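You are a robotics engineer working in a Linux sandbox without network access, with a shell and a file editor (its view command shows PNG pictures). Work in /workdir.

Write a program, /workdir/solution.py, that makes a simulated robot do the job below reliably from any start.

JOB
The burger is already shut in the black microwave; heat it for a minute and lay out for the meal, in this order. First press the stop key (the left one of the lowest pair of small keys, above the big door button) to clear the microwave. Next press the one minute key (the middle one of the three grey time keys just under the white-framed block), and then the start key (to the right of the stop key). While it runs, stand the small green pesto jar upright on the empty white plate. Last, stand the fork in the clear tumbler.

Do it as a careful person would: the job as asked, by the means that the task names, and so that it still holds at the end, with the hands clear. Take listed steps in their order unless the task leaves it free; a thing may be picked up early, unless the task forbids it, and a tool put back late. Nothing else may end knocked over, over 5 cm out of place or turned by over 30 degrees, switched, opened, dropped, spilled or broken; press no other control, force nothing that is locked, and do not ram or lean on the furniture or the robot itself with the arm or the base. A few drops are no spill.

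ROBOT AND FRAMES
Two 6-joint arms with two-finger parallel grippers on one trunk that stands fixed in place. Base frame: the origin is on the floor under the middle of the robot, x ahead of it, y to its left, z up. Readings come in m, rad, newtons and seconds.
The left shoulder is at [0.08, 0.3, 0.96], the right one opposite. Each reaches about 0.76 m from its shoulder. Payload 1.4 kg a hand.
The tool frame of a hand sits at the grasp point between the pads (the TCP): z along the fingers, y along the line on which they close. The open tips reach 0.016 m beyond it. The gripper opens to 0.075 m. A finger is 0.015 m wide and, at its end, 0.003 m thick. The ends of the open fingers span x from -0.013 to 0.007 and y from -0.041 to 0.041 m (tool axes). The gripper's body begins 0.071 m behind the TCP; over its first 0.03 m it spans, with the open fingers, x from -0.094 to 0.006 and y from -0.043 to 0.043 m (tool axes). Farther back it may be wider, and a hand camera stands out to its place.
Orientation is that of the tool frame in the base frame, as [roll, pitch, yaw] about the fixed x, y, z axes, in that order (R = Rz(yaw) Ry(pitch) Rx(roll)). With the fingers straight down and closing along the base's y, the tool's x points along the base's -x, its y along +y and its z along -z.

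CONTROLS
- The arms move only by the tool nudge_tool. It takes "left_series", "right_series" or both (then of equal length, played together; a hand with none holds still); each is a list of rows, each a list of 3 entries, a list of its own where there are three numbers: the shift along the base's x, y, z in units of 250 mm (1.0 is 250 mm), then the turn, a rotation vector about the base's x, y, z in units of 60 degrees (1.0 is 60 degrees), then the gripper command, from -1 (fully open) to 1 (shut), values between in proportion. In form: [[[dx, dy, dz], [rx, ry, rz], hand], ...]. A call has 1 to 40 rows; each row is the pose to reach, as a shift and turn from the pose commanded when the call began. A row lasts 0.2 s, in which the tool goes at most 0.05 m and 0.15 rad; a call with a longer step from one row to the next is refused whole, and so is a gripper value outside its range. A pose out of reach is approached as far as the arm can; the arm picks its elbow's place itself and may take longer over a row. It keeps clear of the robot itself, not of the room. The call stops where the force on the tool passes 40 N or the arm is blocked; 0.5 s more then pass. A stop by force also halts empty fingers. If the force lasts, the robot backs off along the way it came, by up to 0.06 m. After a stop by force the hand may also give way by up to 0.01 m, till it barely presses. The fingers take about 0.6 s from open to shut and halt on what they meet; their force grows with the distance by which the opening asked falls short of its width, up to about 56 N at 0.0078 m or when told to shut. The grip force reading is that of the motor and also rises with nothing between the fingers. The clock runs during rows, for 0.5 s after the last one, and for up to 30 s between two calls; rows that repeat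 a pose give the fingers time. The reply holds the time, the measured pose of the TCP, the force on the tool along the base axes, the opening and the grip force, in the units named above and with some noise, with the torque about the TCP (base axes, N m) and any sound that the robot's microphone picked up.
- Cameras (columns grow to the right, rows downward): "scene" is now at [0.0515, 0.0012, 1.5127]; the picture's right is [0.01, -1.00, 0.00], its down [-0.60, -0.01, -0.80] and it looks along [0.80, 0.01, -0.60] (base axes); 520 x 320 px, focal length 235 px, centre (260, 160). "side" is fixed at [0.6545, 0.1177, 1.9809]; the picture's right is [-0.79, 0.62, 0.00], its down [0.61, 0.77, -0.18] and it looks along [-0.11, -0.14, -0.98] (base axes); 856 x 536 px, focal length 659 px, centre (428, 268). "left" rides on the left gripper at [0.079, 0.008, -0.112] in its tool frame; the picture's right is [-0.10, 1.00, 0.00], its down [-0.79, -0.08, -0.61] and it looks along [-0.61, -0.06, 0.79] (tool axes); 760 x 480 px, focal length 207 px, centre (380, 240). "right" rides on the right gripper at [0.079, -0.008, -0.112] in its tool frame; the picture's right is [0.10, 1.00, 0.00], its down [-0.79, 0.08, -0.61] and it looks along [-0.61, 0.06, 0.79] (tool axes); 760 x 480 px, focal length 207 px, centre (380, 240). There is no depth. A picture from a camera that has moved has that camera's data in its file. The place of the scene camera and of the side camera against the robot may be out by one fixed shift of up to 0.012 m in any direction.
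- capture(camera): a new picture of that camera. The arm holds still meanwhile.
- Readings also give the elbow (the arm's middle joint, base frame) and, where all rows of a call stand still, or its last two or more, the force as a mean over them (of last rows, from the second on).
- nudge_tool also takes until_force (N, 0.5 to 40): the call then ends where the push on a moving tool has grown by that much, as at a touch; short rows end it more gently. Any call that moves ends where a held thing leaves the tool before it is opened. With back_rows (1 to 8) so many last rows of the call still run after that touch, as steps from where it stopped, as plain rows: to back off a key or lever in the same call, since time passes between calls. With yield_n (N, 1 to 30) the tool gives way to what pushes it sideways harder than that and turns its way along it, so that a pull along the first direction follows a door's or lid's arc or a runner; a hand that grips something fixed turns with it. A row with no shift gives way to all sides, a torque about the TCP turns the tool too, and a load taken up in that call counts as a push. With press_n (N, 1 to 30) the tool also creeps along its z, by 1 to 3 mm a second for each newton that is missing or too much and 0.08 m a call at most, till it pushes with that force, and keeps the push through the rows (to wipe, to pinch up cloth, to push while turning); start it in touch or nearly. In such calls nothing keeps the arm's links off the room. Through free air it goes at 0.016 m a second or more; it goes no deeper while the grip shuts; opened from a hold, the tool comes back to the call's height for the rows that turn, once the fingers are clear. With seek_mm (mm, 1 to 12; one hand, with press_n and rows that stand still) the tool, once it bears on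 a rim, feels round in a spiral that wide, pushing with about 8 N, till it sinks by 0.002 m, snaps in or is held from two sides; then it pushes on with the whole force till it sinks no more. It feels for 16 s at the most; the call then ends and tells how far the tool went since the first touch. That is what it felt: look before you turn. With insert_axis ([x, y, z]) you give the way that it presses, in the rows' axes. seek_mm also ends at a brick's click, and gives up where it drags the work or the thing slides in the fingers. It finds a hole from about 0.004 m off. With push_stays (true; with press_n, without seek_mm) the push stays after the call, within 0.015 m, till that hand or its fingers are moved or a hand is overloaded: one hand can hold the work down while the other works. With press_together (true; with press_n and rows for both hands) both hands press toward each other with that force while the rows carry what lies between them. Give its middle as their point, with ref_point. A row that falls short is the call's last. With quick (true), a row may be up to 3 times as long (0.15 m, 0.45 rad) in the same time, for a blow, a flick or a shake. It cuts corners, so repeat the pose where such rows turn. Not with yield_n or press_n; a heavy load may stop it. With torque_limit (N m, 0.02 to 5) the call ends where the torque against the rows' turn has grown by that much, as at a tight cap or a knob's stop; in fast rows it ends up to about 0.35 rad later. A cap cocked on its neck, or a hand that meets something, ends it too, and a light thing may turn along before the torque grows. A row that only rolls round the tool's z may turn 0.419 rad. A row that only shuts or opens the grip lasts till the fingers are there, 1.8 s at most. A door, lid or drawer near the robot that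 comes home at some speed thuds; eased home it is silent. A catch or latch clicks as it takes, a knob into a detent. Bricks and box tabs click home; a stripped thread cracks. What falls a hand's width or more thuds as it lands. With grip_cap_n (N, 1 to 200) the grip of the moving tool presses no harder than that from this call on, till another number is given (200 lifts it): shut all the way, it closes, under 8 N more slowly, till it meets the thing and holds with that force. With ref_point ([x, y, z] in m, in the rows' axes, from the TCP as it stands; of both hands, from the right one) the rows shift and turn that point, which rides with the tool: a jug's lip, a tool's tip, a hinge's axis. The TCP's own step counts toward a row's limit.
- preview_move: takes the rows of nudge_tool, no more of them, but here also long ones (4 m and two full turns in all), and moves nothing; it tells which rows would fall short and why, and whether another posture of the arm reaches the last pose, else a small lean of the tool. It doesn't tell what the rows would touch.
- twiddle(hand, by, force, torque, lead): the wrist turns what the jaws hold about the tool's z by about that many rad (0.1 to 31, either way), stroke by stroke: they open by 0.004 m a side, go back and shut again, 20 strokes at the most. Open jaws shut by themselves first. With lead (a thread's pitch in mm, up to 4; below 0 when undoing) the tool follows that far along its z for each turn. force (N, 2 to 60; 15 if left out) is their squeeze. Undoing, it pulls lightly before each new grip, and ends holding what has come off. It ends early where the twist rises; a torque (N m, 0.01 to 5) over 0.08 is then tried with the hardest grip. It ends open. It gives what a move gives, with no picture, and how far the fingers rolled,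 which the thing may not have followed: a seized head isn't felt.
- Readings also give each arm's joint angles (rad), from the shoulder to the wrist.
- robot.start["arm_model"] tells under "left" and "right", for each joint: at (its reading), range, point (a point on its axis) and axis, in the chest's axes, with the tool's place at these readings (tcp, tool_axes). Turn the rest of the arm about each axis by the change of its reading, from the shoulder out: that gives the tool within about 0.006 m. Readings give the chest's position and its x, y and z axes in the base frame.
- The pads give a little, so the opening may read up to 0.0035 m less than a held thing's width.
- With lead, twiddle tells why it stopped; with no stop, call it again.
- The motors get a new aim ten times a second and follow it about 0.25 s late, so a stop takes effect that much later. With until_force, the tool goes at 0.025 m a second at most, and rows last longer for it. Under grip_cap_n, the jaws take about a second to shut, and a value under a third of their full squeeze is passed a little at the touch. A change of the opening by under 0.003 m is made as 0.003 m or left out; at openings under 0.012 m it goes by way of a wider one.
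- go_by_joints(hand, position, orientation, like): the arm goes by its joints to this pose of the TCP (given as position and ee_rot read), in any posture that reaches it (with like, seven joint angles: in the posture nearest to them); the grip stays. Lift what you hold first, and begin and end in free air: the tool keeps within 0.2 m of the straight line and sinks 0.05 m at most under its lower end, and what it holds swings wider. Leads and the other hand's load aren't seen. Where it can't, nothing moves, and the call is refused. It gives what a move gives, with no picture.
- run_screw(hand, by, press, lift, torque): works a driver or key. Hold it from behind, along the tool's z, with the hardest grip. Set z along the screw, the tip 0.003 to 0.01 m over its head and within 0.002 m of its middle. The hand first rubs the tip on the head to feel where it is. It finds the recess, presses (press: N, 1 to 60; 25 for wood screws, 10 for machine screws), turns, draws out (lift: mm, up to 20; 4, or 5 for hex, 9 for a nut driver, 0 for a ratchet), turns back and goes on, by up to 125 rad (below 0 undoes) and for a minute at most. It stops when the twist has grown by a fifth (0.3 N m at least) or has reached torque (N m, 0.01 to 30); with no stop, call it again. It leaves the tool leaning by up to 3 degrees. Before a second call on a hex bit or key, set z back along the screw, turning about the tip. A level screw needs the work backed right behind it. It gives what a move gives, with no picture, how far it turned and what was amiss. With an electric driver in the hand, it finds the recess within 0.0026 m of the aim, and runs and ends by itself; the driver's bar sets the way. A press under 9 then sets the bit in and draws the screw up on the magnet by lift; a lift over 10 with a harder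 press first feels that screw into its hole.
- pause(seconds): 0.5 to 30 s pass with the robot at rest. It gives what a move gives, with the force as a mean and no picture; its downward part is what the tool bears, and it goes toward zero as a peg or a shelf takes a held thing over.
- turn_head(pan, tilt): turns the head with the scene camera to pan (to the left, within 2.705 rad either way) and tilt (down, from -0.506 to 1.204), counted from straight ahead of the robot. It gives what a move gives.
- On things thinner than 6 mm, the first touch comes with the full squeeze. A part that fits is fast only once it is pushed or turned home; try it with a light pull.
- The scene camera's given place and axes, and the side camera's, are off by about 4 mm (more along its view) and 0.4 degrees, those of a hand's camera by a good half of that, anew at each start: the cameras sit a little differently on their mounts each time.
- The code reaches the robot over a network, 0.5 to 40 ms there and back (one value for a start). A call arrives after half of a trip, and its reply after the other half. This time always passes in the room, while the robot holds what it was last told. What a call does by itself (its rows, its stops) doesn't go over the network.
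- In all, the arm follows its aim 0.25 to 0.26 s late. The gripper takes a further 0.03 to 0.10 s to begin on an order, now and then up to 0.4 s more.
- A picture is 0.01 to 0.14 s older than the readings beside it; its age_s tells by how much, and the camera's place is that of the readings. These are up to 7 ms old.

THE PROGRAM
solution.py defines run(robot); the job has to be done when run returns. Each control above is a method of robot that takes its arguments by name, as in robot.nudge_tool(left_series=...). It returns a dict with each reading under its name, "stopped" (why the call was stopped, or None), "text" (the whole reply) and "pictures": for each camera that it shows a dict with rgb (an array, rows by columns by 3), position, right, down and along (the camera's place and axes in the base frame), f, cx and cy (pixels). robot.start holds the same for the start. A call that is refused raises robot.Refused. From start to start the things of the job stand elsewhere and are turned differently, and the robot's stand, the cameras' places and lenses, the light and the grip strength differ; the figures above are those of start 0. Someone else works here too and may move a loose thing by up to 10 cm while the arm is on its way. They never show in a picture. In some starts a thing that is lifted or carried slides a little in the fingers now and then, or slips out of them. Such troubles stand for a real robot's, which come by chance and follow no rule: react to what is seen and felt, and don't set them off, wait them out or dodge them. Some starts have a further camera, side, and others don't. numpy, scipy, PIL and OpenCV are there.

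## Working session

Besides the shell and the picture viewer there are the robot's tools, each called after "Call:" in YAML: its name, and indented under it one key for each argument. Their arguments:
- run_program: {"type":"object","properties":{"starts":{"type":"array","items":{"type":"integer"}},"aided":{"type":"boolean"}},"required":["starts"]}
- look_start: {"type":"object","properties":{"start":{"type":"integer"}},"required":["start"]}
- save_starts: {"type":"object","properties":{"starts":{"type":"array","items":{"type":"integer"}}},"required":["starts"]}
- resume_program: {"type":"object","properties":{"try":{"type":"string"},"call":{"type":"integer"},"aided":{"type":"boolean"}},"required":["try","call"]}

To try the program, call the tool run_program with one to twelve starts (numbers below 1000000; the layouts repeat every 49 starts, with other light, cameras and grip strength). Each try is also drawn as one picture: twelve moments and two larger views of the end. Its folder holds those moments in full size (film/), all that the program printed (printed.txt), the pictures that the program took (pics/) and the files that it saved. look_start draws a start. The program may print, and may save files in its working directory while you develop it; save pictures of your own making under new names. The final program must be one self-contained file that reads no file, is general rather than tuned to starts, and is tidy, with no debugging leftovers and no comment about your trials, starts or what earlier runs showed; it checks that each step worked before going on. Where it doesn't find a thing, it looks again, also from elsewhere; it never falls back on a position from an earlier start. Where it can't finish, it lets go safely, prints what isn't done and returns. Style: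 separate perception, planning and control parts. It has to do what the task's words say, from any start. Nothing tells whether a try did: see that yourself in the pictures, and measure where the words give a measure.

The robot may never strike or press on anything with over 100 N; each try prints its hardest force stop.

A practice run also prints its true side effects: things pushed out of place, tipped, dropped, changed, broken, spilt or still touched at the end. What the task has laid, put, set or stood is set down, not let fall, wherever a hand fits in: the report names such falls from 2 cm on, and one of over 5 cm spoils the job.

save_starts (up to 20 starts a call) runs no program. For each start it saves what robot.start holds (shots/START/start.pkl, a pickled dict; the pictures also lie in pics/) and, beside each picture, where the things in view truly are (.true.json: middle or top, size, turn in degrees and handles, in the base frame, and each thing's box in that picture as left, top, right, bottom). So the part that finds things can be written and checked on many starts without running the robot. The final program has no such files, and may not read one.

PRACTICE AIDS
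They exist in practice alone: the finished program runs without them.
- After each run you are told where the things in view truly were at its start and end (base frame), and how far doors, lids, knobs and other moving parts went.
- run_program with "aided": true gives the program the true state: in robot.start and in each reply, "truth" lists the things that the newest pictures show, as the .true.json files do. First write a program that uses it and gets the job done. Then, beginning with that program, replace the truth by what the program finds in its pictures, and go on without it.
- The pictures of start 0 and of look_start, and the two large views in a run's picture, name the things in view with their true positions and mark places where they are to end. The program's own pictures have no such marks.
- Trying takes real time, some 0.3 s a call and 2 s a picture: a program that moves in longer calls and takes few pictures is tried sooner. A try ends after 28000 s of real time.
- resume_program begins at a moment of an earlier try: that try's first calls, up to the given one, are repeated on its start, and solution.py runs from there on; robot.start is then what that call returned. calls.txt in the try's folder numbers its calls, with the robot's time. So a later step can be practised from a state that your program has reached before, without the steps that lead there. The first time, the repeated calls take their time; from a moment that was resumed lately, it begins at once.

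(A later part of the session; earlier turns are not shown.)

```bash
cd /workdir && sed -n 1010,1370p solution.py
```

```text
                 grip.overlook(fork, 0.055), grip.overlook(fork, 0.12, outward)]
        cost = abs(tilt) + 1.5 * abs(lean) + 5 * (not tines_down) + crowding(swept(poses, FORK_OPENING), obstacles)
        choices.append((cost, poses, grip))
    return cheapest(kinematics, choices, "the fork")


def tumbler_overlook(kinematics, tumbler):
    """Beside the tumbler, so that a held fork doesn't hide it."""
    heading = kinematics.heading_to(tumbler)
    return Pose(tumbler + 0.215 * UP - 0.07 * level(heading) + 0.07 * level(heading + 90), tool_axes(heading + 10, 45))


def plan_insertion(kinematics, outline, tumbler, obstacles):
    """Poses for the fork with this outline in tool axes: its end over the tumbler's middle, and on the floor."""
    run = outline[outline[:, 0].argmax()] - outline[outline[:, 0].argmin()]
    tilt = np.degrees(np.arctan2(-run[2], run[0]))
    choices, counter = [], Obstacle(tumbler, 1.0, 0.005)
    for pitch, swerve in product(range(-16, 45, 4), (0, -15, 15, -30, 30)):
        axes = tool_axes(kinematics.heading_to(tumbler) + swerve, pitch)
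        hanging = outline @ axes.T
        lowest = hanging[:, 2].min()
        inside, end = hanging[hanging[:, 2] < lowest + TUMBLER_RIM], hanging[hanging[:, 2] < lowest + 0.01]
        entry = Pose(tumbler + TUMBLER_RIM * UP - at_height(end.mean(axis=0), lowest), axes)
        middle = (inside.min(axis=0) + inside.max(axis=0)) / 2
        rest = Pose(tumbler + TUMBLER_FLOOR * UP - at_height(middle, lowest), axes)
        poses = [rest, entry.shifted(0.05 * UP), rest.backed(0.07)]
        cost = 0.1 * (pitch + tilt - 18) ** 2 + abs(swerve) + crowding(swept(poses, 0.05), [*obstacles, counter])
        choices.append((cost, poses, (entry, rest)))
    return cheapest(kinematics, choices, "the tumbler")


# ======================================================================================
# Control: the robot
# ======================================================================================

# A row that is out of reach ends the call, and the commanded pose stays as near to it as the arm can come.
SHORTFALL = re.compile(r"out of reach.*?row (?P<row>\d+).*?short by (?P<by>[\d.]+) m")


class Machine:
    """The robot with its newest readings."""

    def __init__(self, robot):
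        self.robot, self.readings = robot, robot.start
        self.left, self.right = Arm(self, "left"), Arm(self, "right")
        self.head = None

    @property
    def clock(self):
        return self.readings["clock"]

    def move(self, paths):
        """Plays a path for each of the given arms."""
        length = max(map(len, paths.values()))
        paths = {arm: path + path[-1:] * (length - len(path)) for arm, path in paths.items()}
        for first in range(0, length, 40):
            parts = {arm: path[first:first + 40] for arm, path in paths.items()}
            series = {f"{arm.side}_series": arm.rows(part) for arm, part in parts.items()}
            try:
                self.readings = self.robot.nudge_tool(**series)
            except self.robot.Refused as refusal:
                raise Setback(f"a move was refused: {refusal}") from refusal
            stopped, short = self.readings["stopped"], SHORTFALL.search(self.readings["text"])
            for arm, part in parts.items():
                if stopped:
                    arm.aim = arm.pose
                elif short:
                    last = part[int(short["row"]) - 1]
                    gap = arm.pose.position - last.position
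                    arm.aim = last.shifted(gap * min(1.0, float(short["by"]) / (np.linalg.norm(gap) + 1e-6)))
                else:
                    arm.aim = part[-1]
                    arm.lag, arm.droop = arm.aim.position - arm.pose.position, arm.aim.axes @ arm.pose.axes.T
            way_left = max(apart(arm.aim.position, path[-1].position) for arm, path in paths.items())
            if stopped or (short and way_left > 0.02):
                raise Setback(f"a move was cut short: {stopped or 'out of reach'}")

    def wait_until(self, clock):
        while self.clock < clock:
            self.readings = self.robot.pause(seconds=float(np.clip(clock - self.clock, 0.5, 30)))

    def heard(self, sound):
        return any(line.startswith("heard") and sound in line for line in self.readings["text"].splitlines())

    def picture(self, camera):
        return self.robot.capture(camera=camera)["pictures"][camera]

    def look(self, head=(0.0, 0.8)):
        """The head camera's picture with the head at this pan and tilt, less the arms."""
        if head != self.head:
            self.readings, self.head = self.robot.turn_head(pan=head[0], tilt=head[1]), head
        view = View(self.picture("scene"))
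        for arm in (self.left, self.right):
            for part in arm.parts():
                view.hide(part)
        return view


class Load(NamedTuple):
    """A thing in the hand."""
    pose: Pose              # in tool axes
    hull: np.ndarray        # points in its own axes
    finder: Callable        # finds that pose anew in the hand's picture
    taken_at: Pose          # the hand's pose when it took it
    ground: float           # the counter's height there, by this hand's readings

    @property
    def points(self):
        return self.pose.carry(self.hull)


EMPTY = 0.001   # the widest that shut fingers read with nothing between them


class Arm:
    def __init__(self, machine, side):
        self.machine, self.side = machine, side
        self.kinematics = Kinematics(machine.robot.start, side)
        self.aim = self.pose            # the commanded pose
        self.lag = np.zeros(3)          # by how much the soft joints stay behind it
        self.droop = np.eye(3)          # the same for the turn
        self.opening = FULL_OPENING     # as commanded
        self.load = None
        self.camera_offset = np.zeros(3)

    def reading(self, name):
        return self.machine.readings[f"{self.side}_{name}"]

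    @property
    def pose(self):
        return Pose(np.array(self.reading("position")), Rotation.from_euler("xyz", self.reading("ee_rot")).as_matrix())

    @property
    def width(self):
        return self.reading("gripper_width")

    @property
    def holds(self):
        return self.load is not None and self.width > EMPTY

    @property
    def parked(self):
        return np.linalg.norm(self.pose.position - PARK[self.side].position) < 0.05

    def parts(self):
        """Sets of points that span the gripper, the camera with its stalk, and the forearm."""
        points = self.pose.carry(hand_points(self.width))
        corners = 0.045 * np.vstack([np.eye(3), -np.eye(3)])
        return points[:36], points[36:48], np.vstack([points[48:], self.reading("elbow") + corners])

    def rows(self, path):
        grip = 1 - 2 * self.opening / FULL_OPENING
        return [[((pose.position - self.aim.position) / 0.25).tolist(),
                 (turn_between(self.aim.axes, pose.axes) / np.radians(60)).tolist(), grip] for pose in path]

    def follow(self, path):
        self.machine.move({self: path})

    def go(self, *stops, step=0.04):
        self.follow(straight(self.aim, *stops, step=step))

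    def route(self, pose):
        points = hand_points(self.opening)
        return self.kinematics.overhead(self.aim, pose, np.vstack([points, self.load.points]) if self.holds else points)

    def travel(self, pose):
        self.follow(self.route(pose))

    def shift(self, shift, step=0.04):
        self.go(self.aim.shifted(shift), step=step)

    def steer(self, pose, step=0.02):
        """Goes to the pose, allowing for the lag."""
        self.go(Pose(pose.position + self.lag, self.droop @ pose.axes), step=step)

    def settle(self, pose, within=0.003):
        for _ in range(2):
            if np.linalg.norm(pose.position - self.pose.position) > within:
                self.steer(pose)

    def lower(self, floor):
        """Sinks in short steps till the hand rests on something, which is expected near the height `floor`.

        Returns how far the command went on beyond the touch.
        """
        stalled = 0.0
        while stalled < (0.008 if self.pose.position[2] < floor + 0.012 else 0.03):
            before = self.pose.position[2]
            if before < floor - 0.025:
                break
            step = np.clip(before - floor - 0.008, 0.006, 0.016)
            self.shift(-step * UP, step=0.006)
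            sunk = before - self.pose.position[2]
            stalled = stalled + step - sunk if sunk < 0.6 * step else 0.0
        return stalled

    def set_down(self, floor):
        """Lowers the load till it stands, and eases off the push."""
        self.shift(self.lower(floor) * UP, step=0.01)

    def set_fingers(self, opening):
        self.opening, self.load = opening, None
        self.follow([self.aim] * 2)

    def grip(self, load, least, most):
        """Shuts on a thing whose width lies between least and most."""
        self.set_fingers(0.0)
        if not least < self.width < most:
            raise Setback("the fingers did not close on the thing")
        self.load = load

    def release(self):
        """Opens just enough to be free of anything between the fingers."""
        self.set_fingers(min(FULL_OPENING, self.width + 0.025) if self.width > self.opening + 0.002 else self.opening)

    def finger_look(self, picture):
        return (picture, *self.pose, self.width)

    def look(self, hide_load=True):
        picture, pose = dict(self.machine.picture(self.side)), self.pose
        picture["position"] = picture["position"] + pose.axes @ self.camera_offset
        view = hand_view(picture, *pose, self.width)
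        if self.holds and hide_load:
            view.hide(pose.carry(self.load.points))
        return view

    def check_hold(self):
        """Allows for a slide of the load between the pads."""
        self.load = self.load._replace(pose=self.load.finder(self.look(hide_load=False), self.pose, self.load.pose))


# ======================================================================================
# Control: the job
# ======================================================================================

PARK = {"left": Pose(np.array([0.16, 0.58, 1.15]), tool_axes(70, 40)),
        "right": Pose(np.array([0.30, -0.33, 1.20]), tool_axes(0, 5))}
HEAD_POSES = [(0.0, 0.8), (-0.35, 0.6), (0.35, 0.85)]
LOOKOUTS = {"left": [(0.45, 0.27), (0.55, 0.15), (0.42, 0.08), (0.6, 0.38)], "right": [(0.47, -0.22), (0.52, -0.05)]}
SHAPES = {"jar": jar_shape, "plate": plate_shape, "tumbler": tumbler_shape}
SIZES = {"jar": (0.03, 0.09), "plate": (0.1, 0.02), "tumbler": (0.04, TUMBLER_RIM)}
# The least score at which a thing counts as seen: by the head's camera, and by a hand's.
ENOUGH = {"jar": (0.42, 0.42), "plate": (0.45, 0.45), "tumbler": (0.29, 0.4), "fork": (0.4, 0.55)}
ATTEMPTS = 5


class Job:
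    def __init__(self, robot):
        self.machine = Machine(robot)
        self.arms = self.left, self.right = self.machine.left, self.machine.right
        self.known = {}         # where each thing was last seen
        self.panel = None
        self.slants = {}        # the hand's pitch and roll for each key
        self.room_needed = 0.016
        self.keyed = False      # whether a time may have been entered
        self.started = None     # when the microwave began to run
        self.spare_spot = None  # where the jar waits if it is in the way of the keys
        self.fork_rests = [RIGHT_WAY_UP]
        self.tines_down = None  # which way round the fork hung over the tumbler, once it has

    # ---- looking

    def spot(self, view, name, near=None, reach=0.14, z=COUNTER):
        """The thing in this picture, or None."""
        if name == "fork":
            sighting = find_fork(view, self.known["tumbler"], near, reach, self.fork_rests)
        else:
            sighting = find_round(view, SHAPES[name], near, reach, z)
        if sighting.score < ENOUGH[name][view.pivot is not None]:
            return None
        self.known[name] = at_height(sighting.place, COUNTER)
        return sighting

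    def search(self, arm, name, first=()):
        """Looks for the thing with a hand's camera, at these places and then all over its side."""
        for place in [*first, *(at_height(lookout, COUNTER) for lookout in LOOKOUTS[arm.side])]:
            for _ in range(3):
                arm.travel(plan_overview(arm.kinematics, place))
                sighting = self.spot(arm.look(), name, place, 0.16)
                if not sighting or apart(sighting.place, place) < 0.035:
                    break
                place = self.known[name]    # off the picture's middle, a part of it may be out of view
            if sighting:
                return sighting
        return None

    def survey(self, name):
        """Finds the thing anew, with the head camera or else with the hands'."""
        if any(self.spot(self.machine.look(head), name) for head in HEAD_POSES):
            return
        for arm in self.arms[::-1] if name in ("jar", "plate") else self.arms:
            if not arm.holds:
                sighting = self.search(arm, name)
                self.park(arm)
                if sighting:
                    return
        raise Setback(f"the {name} is not to be seen")

    def glance(self, name):
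        return self.spot(self.machine.look(), name, self.known[name])

    def obstacles(self, *names):
        return [Obstacle(self.known[name], *SIZES[name]) for name in names]

    # ---- getting ready, and clear

    def park(self, *arms):
        self.machine.move({arm: arm.route(PARK[arm.side]) for arm in arms})

    def get_ready(self):
        start = self.machine.robot.start
        looks = {arm: [arm.finger_look(start["pictures"][arm.side])] for arm in self.arms}
        self.park(*self.arms)
        for arm in self.arms:
            arm.camera_offset = camera_offset(looks[arm] + [arm.finger_look(self.machine.picture(arm.side))])[0]
        for name in ("plate", "jar", "tumbler"):
            self.survey(name)

    def withdraw(self, arm):
        """Takes an empty hand out from between the things."""
        if arm.parked:
            return
        with suppress(Setback):
            arm.release()
            if arm.pose.position[2] < CLEAR_HEIGHT + 0.05:
                arm.steer(arm.pose.backed(0.06))
        with suppress(Setback):
            self.park(arm)

    def put_back(self, arm):
        taken_at = arm.load.taken_at
        with suppress(Setback):
            if np.linalg.norm(arm.pose.position - taken_at.position) > 0.06:
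                arm.travel(taken_at.shifted(0.04 * UP))
            arm.set_down(taken_at.position[2])
        arm.release()

    def attempt(self, step):
        """Runs a step, and after a setback clears the empty hands and starts over."""
        for tries_left in reversed(range(ATTEMPTS)):
            try:
                return step()
            except Setback as setback:
                print(f"Setback: {setback}.")
                for arm in self.arms:
                    if arm.holds and not tries_left:
                        self.put_back(arm)
                    if not arm.holds:
                        self.withdraw(arm)
                if not tries_left:
                    raise

    # ---- the microwave

    def see_panel(self):
        """Brings the panel's place up to date and tells the minutes on its display."""
        for _ in range(4):
            view, before = self.right.look(), self.panel
            panel = track_panel(view, before)
            jump = np.linalg.norm(panel.origin - before.origin)
            if panel.score > 0.5 and jump < 0.12:
```

```bash
cd /workdir && sed -n 1370,1690p solution.py
```

```text
            if panel.score > 0.5 and jump < 0.12:
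                self.panel = panel
                if jump < 0.02:
                    return read_minutes(view, panel)
        self.panel = None
        raise Setback("the microwave's keys are not to be seen")

    def face_panel(self):
        """Brings the hand before the panel and plans its ways to the keys; tells how much room they leave."""
        if self.panel is None:
            panels = (find_panel(self.machine.look(head)) for head in HEAD_POSES)
            self.panel = next((panel for panel in panels if panel and panel.score > 0.35), None)
        if self.panel is None:
            raise Setback("the microwave's panel is not to be seen")
        arm = self.right
        arm.opening = 0.0
        heading = arm.kinematics.heading_to(self.panel.origin)
        arm.travel(tip_pose(self.panel.origin - 0.14 * level(heading) + 0.05 * UP, tool_axes(heading - 20, 20, 95)))
        self.see_panel()
        plans = {key: plan_key_slant(arm.kinematics, self.panel, key, self.obstacles("jar", "plate")) for key in KEYS}
        self.slants = {key: slant for key, (slant, _) in plans.items()}
        return min(room for _, room in plans.values())

    def make_room(self):
        """Faces the keys; if the jar stands in the wrist's way to them, it is put aside first."""
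        arm = self.right
        if not arm.holds:
            self.survey("jar")
            if self.face_panel() > self.room_needed:
                return
            self.park(arm)
            bareness_at = partial(bareness, self.machine.look())
            self.spare_spot = plan_spare_spot(arm.kinematics, self.panel, self.known["jar"], bareness_at)
            self.take_jar(arm)
        self.carry_jar(arm, self.spare_spot)
        self.set_jar_down(arm, at_height(self.spare_spot, arm.load.ground))
        if not self.spot(arm.look(), "jar", self.spare_spot):
            raise Setback("the jar is not seen standing where it was put aside")
        self.face_panel()

    def push(self, key, depth):
        """Closes in on the key look by look and pushes it once, by `depth` mm; tells whether it clicked."""
        arm = self.right
        arm.go(*key_approach(self.panel, key, key_axes(self.panel, *self.slants[key])))
        for _ in range(8):
            if "leant on" in self.machine.readings["text"] or arm.lag[2] < -0.022:
                self.room_needed += 0.015
                raise Setback("the arm is held up on its way to the keys")
            self.see_panel()
            tip = self.panel.locate(arm.pose.carry(KEY_TIP))
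            miss, gap = np.subtract(KEYS[key], tip[:2]) - (0, 1.2), -tip[2]
            if gap < 4.5:
                break
            arm.shift(np.r_[miss * (0.9 if gap > 8 else 0.5), 0.5 * gap] @ self.panel.axes / 1000, step=0.01)
        on_target = gap < 4.5 and (np.abs(miss) < (4.5, 3.5)).all()
        arm.follow(key_stroke(arm.aim, self.panel, gap + depth) if on_target else [arm.aim.backed(0.025)])
        return self.machine.heard("click")

    def leave_keys(self):
        self.right.go(tip_pose(self.panel.point(0, 10, -55), key_axes(self.panel, 14, 95)))

    def press(self, key, wanted=None):
        """Pushes the key, deeper each time, till it clicks or the display shows the wanted minutes."""
        for depth in (3, 3, 4, 5, 6):
            clicked = self.push(key, depth)
            if clicked and wanted is None:
                return
            for _ in range(3 if wanted else 0):
                if self.see_panel() == wanted:
                    return
                self.leave_keys()
            if clicked:
                break
        raise Setback(f"the {key} key did not work")

    def start_microwave(self):
        self.make_room()
        self.press("stop")
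        if self.keyed:      # a running microwave is only paused by the first press
            self.press("stop")
        self.keyed = True
        self.press("one minute", " 1")
        self.press("start", " 0")
        self.started = self.machine.clock
        self.leave_keys()

    # ---- the jar

    def take_jar(self, arm):
        """Closes in on the jar look by look, and grips it."""
        arm.opening = FULL_OPENING
        for _ in range(3):
            jar = self.known["jar"]
            axes = plan_jar_grip(arm.kinematics, jar, self.known["plate"], self.obstacles("plate", "tumbler"))
            arm.travel(jar_overlook(jar, axes))
            seen = self.spot(arm.look(), "jar", jar)
            if not seen:
                break
            if apart(seen.place, jar) > 0.035:
                continue
            for distance, leash, enough in ((0.095, 0.008, 0.42), (0.055, 0.004, 0.25)):
                arm.steer(jar_pose(seen.place, axes).backed(distance))
                seen = track_round(arm.look(), jar_shape, seen.place, leash)
                if seen.score < enough:
                    arm.go(jar_overlook(jar, axes))
                    break
            else:
                arm.steer(jar_pose(seen.place, axes))
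                arm.settle(jar_pose(seen.place, axes))
                held = seen.pose.seen_from(arm.pose)
                held = Pose(held.position * (1, 0, 1), held.axes)
                return arm.grip(Load(held, JAR_HULL, find_held_jar, arm.pose, seen.place[2]), *JAR_WIDTHS)
        raise Setback("the jar is not where it was")

    def regrip_jar(self, arm, foot):
        """Stands the jar down where it hangs, and takes it anew."""
        arm.set_down(arm.pose.position[2] - foot[2] + arm.load.ground)
        arm.set_fingers(FULL_OPENING)
        arm.steer(arm.pose.backed(0.08))
        self.known["jar"] = at_height(foot, COUNTER)
        self.take_jar(arm)

    def carry_jar(self, arm, place):
        """Brings the jar low over the place; in short stretches, so that it drags nothing far if it slides down.

        Once it has slid to its neck or lid, it goes no farther than it must to stand on something flat.
        """
        for _ in range(24):
            if not arm.holds:
                raise Setback("the jar has left the fingers")
            arm.check_hold()
            here, spot, weak = arm.pose, at_height(place, arm.load.ground), arm.width < JAR_WIDTHS[0]
            foot = here.carry(arm.load.pose.position)
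            low, from_plate = spot[2] + JAR_CARRY - foot[2], apart(foot, self.known["plate"])
            goal = plan_set_down(arm.kinematics, arm.load.pose, spot, self.obstacles("tumbler"))
            if weak and from_plate > 0.135:
                self.regrip_jar(arm, foot)
            elif weak and from_plate < 0.05:
                return
            elif low > 0.014:
                arm.steer(here.shifted(low * UP), step=0.015)
            elif apart(here.position, goal.position) > 0.015:
                stop = straight(here, goal, step=0.06)[0]
                arm.steer(Pose(at_height(stop.position, goal.position[2] + JAR_CARRY), stop.axes), step=0.025)
            else:
                return
        raise Setback("the jar does not come along")

    def set_jar_down(self, arm, spot):
        pose = plan_set_down(arm.kinematics, arm.load.pose, spot, self.obstacles("tumbler"))
        arm.steer(pose.shifted(0.016 * UP))
        arm.set_down(pose.position[2])
        arm.release()
        arm.go(pose.backed(0.08), pose.backed(0.12).shifted(0.06 * UP))

    def place_jar(self, arm):
        """Carries the jar over the plate, makes sure of that, and sets it down in the middle."""
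        for _ in range(3):
            if not self.glance("plate"):
                self.spot(arm.look(), "plate", self.known["plate"])
            self.carry_jar(arm, self.known["plate"])
            plate = track_round(arm.look(), plate_shape, self.known["plate"])
            if plate.score > 0.6 and apart(plate.place, self.known["plate"]) < 0.04:
                self.known["plate"] = at_height(plate.place, COUNTER)
                return self.set_jar_down(arm, plate.place + PLATE_FLOOR * UP)
        raise Setback("the plate is not where it was")

    def jar_on_plate(self, view):
        jar = self.spot(view, "jar", self.known["plate"], z=COUNTER + PLATE_FLOOR)
        plate = self.spot(view, "plate", self.known["plate"])
        return bool(jar and plate and apart(jar.place, plate.place) < 0.045)

    def arm_for_jar(self):
        """The right arm, unless the jar or the plate is far off for it and nearer to the left."""
        left, right = (max(arm.kinematics.distance_to(self.known[name]) for name in ("jar", "plate"))
                       for arm in self.arms)
        return self.left if right > max(0.6, left + 0.02) else self.right

    def stand_jar(self):
        arm = next((arm for arm in self.arms if arm.holds), None)
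        if arm is None:
            if self.right.parked:
                if self.jar_on_plate(self.machine.look()):
                    return
                self.survey("jar")
            arm = self.arm_for_jar()
            if arm is self.left:
                self.park(self.right)
            self.take_jar(arm)
        self.place_jar(arm)
        if not self.jar_on_plate(arm.look()):
            raise Setback("the jar is not seen standing on the plate")
        self.park(arm)

    # ---- the fork

    def follow_fork(self, arm, fork, leash):
        """The fork as the hand sees it now, or None if it doesn't lie as it did."""
        view, rests = arm.look(), self.fork_rests
        seen = track_fork(view, fork, rests, leash)
        rival = track_fork(view, find_fork(view, self.known["tumbler"], fork.place, 0.12, rests), rests)
        moved = rival.score > seen.score + 0.04 and apart(rival.place, seen.place) > 0.025
        return seen if seen.score > 0.63 and level(seen.heading) @ level(fork.heading) > 0.95 and not moved else None

    def take_fork(self, arm):
        """Closes in on the fork look by look, and grips it with the fingertips on the counter."""
        arm.opening = FORK_OPENING
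        self.spot(self.machine.look(), "fork")
        for _ in range(3):
            fork = self.search(arm, "fork", [self.known["fork"]] if "fork" in self.known else [])
            if not fork:
                break
            grip = plan_fork_grip(arm.kinematics, fork, self.obstacles("tumbler", "jar", "plate"))
            arm.travel(grip.overlook(fork, 0.12, arm.kinematics.heading_to(fork.place)))
            for leash, distance in ((0.01, 0.055), (0.006, 0.022), (0.002, 0.012)):
                fork = self.follow_fork(arm, fork, leash)
                if not fork:
                    break
                pose = grip.pose(fork)
                arm.steer(grip.overlook(fork, distance) if distance > 0.03 else pose.backed(distance))
            else:
                self.fork_rests = [RIGHT_WAY_UP, *FORK_ON_EDGE]
                arm.lower(pose.position[2])
                arm.grip(Load(fork.pose.seen_from(pose), FORK_HULL, find_held_fork, pose, fork.place[2]), EMPTY, 0.02)
                return arm.go(pose.backed(0.04), step=0.015)
        raise Setback("the fork is not to be seen")

    def check_fork(self, arm):
        """A fork that has swung in the fingers can't be aimed; it is laid down, to be taken anew."""
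        before = arm.load.pose
        arm.check_hold()
        if np.linalg.norm(turn_between(before.axes, arm.load.pose.axes)) > 0.2:
            self.put_back(arm)
            raise Setback("the fork has swung in the fingers")

    def tumbler_stays(self, tumbler):
        if self.glance("tumbler") and apart(self.known["tumbler"], tumbler) > 0.035:
            raise Setback("the tumbler has been moved")
        self.known["tumbler"] = at_height(tumbler, COUNTER)

    def place_fork(self, arm):
        """Hangs the fork over the tumbler, makes sure of that, and lowers it to the floor."""
        for _ in range(3):
            expected = self.known["tumbler"]
            arm.travel(tumbler_overlook(arm.kinematics, expected))
            self.check_fork(arm)
            tumbler = self.spot(arm.look(), "tumbler", expected)
            if not tumbler:
                self.survey("tumbler")
            elif apart(tumbler.place, expected) < 0.04:
                break
        else:
            raise Setback("the tumbler is not where it was")
        plan = partial(plan_insertion, arm.kinematics, tumbler=tumbler.place, obstacles=self.obstacles("jar", "plate"))
        arm.go(plan(arm.load.points)[0].shifted(0.04 * UP), step=0.03)
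        self.check_fork(arm)
        entry, rest = plan(arm.load.points)
        self.tines_down = arm.load.pose.axes[0, 0] > 0
        arm.settle(entry.shifted(0.022 * UP))
        self.tumbler_stays(tumbler.place)
        arm.steer(entry.shifted(-0.025 * UP))
        arm.steer(rest.shifted(0.025 * UP))
        arm.set_down(rest.position[2])
        if abs(arm.pose.position[2] - rest.position[2]) > 0.022:
            raise Setback("the fork did not come to rest on the tumbler's floor")
        self.tumbler_stays(tumbler.place)
        arm.set_fingers(0.05)
        arm.go(rest.backed(0.09).shifted(0.015 * UP), rest.backed(0.12).shifted(0.08 * UP))

    def fork_in_tumbler(self, arm):
        for distance in (0, 0.05):
            arm.travel(tumbler_overlook(arm.kinematics, self.known["tumbler"]).backed(distance))
            view = arm.look()
            tumbler = self.spot(view, "tumbler", self.known["tumbler"])
            if find_standing_fork(view, tumbler.place if tumbler else self.known["tumbler"], self.tines_down) > 0.56:
                return True
        return False

    def stand_fork(self):
        arm = self.left
        if not arm.holds:
            if self.tines_down is not None and self.fork_in_tumbler(arm):
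                return self.park(arm)
            self.survey("tumbler")
            self.take_fork(arm)
        self.place_fork(arm)
        if not self.fork_in_tumbler(arm):
            raise Setback("the fork is not seen standing in the tumbler")
        self.park(arm)

    def finish(self):
        """Waits out the minute, and brings the jar back if it is then seen off the plate."""
        self.machine.wait_until(self.started + 60)
        view = self.machine.look()
        if self.jar_on_plate(view):
            return
        if self.spot(view, "jar") and apart(self.known["jar"], self.known["plate"]) > 0.07:
            self.stand_jar()


def run(robot):
    job = Job(robot)
    steps = {"finding the things": job.get_ready, "starting the microwave": job.start_microwave,
             "standing the jar on the plate": job.stand_jar, "standing the fork in the tumbler": job.stand_fork,
             "waiting for the microwave": job.finish}
    for index, step in enumerate(steps.values()):
        try:
            job.attempt(step)
        except (Setback, robot.Refused) as trouble:
            print(f"Not done: {', '.join(list(steps)[index:])} ({trouble}).")
            return
    print("Done.")
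```

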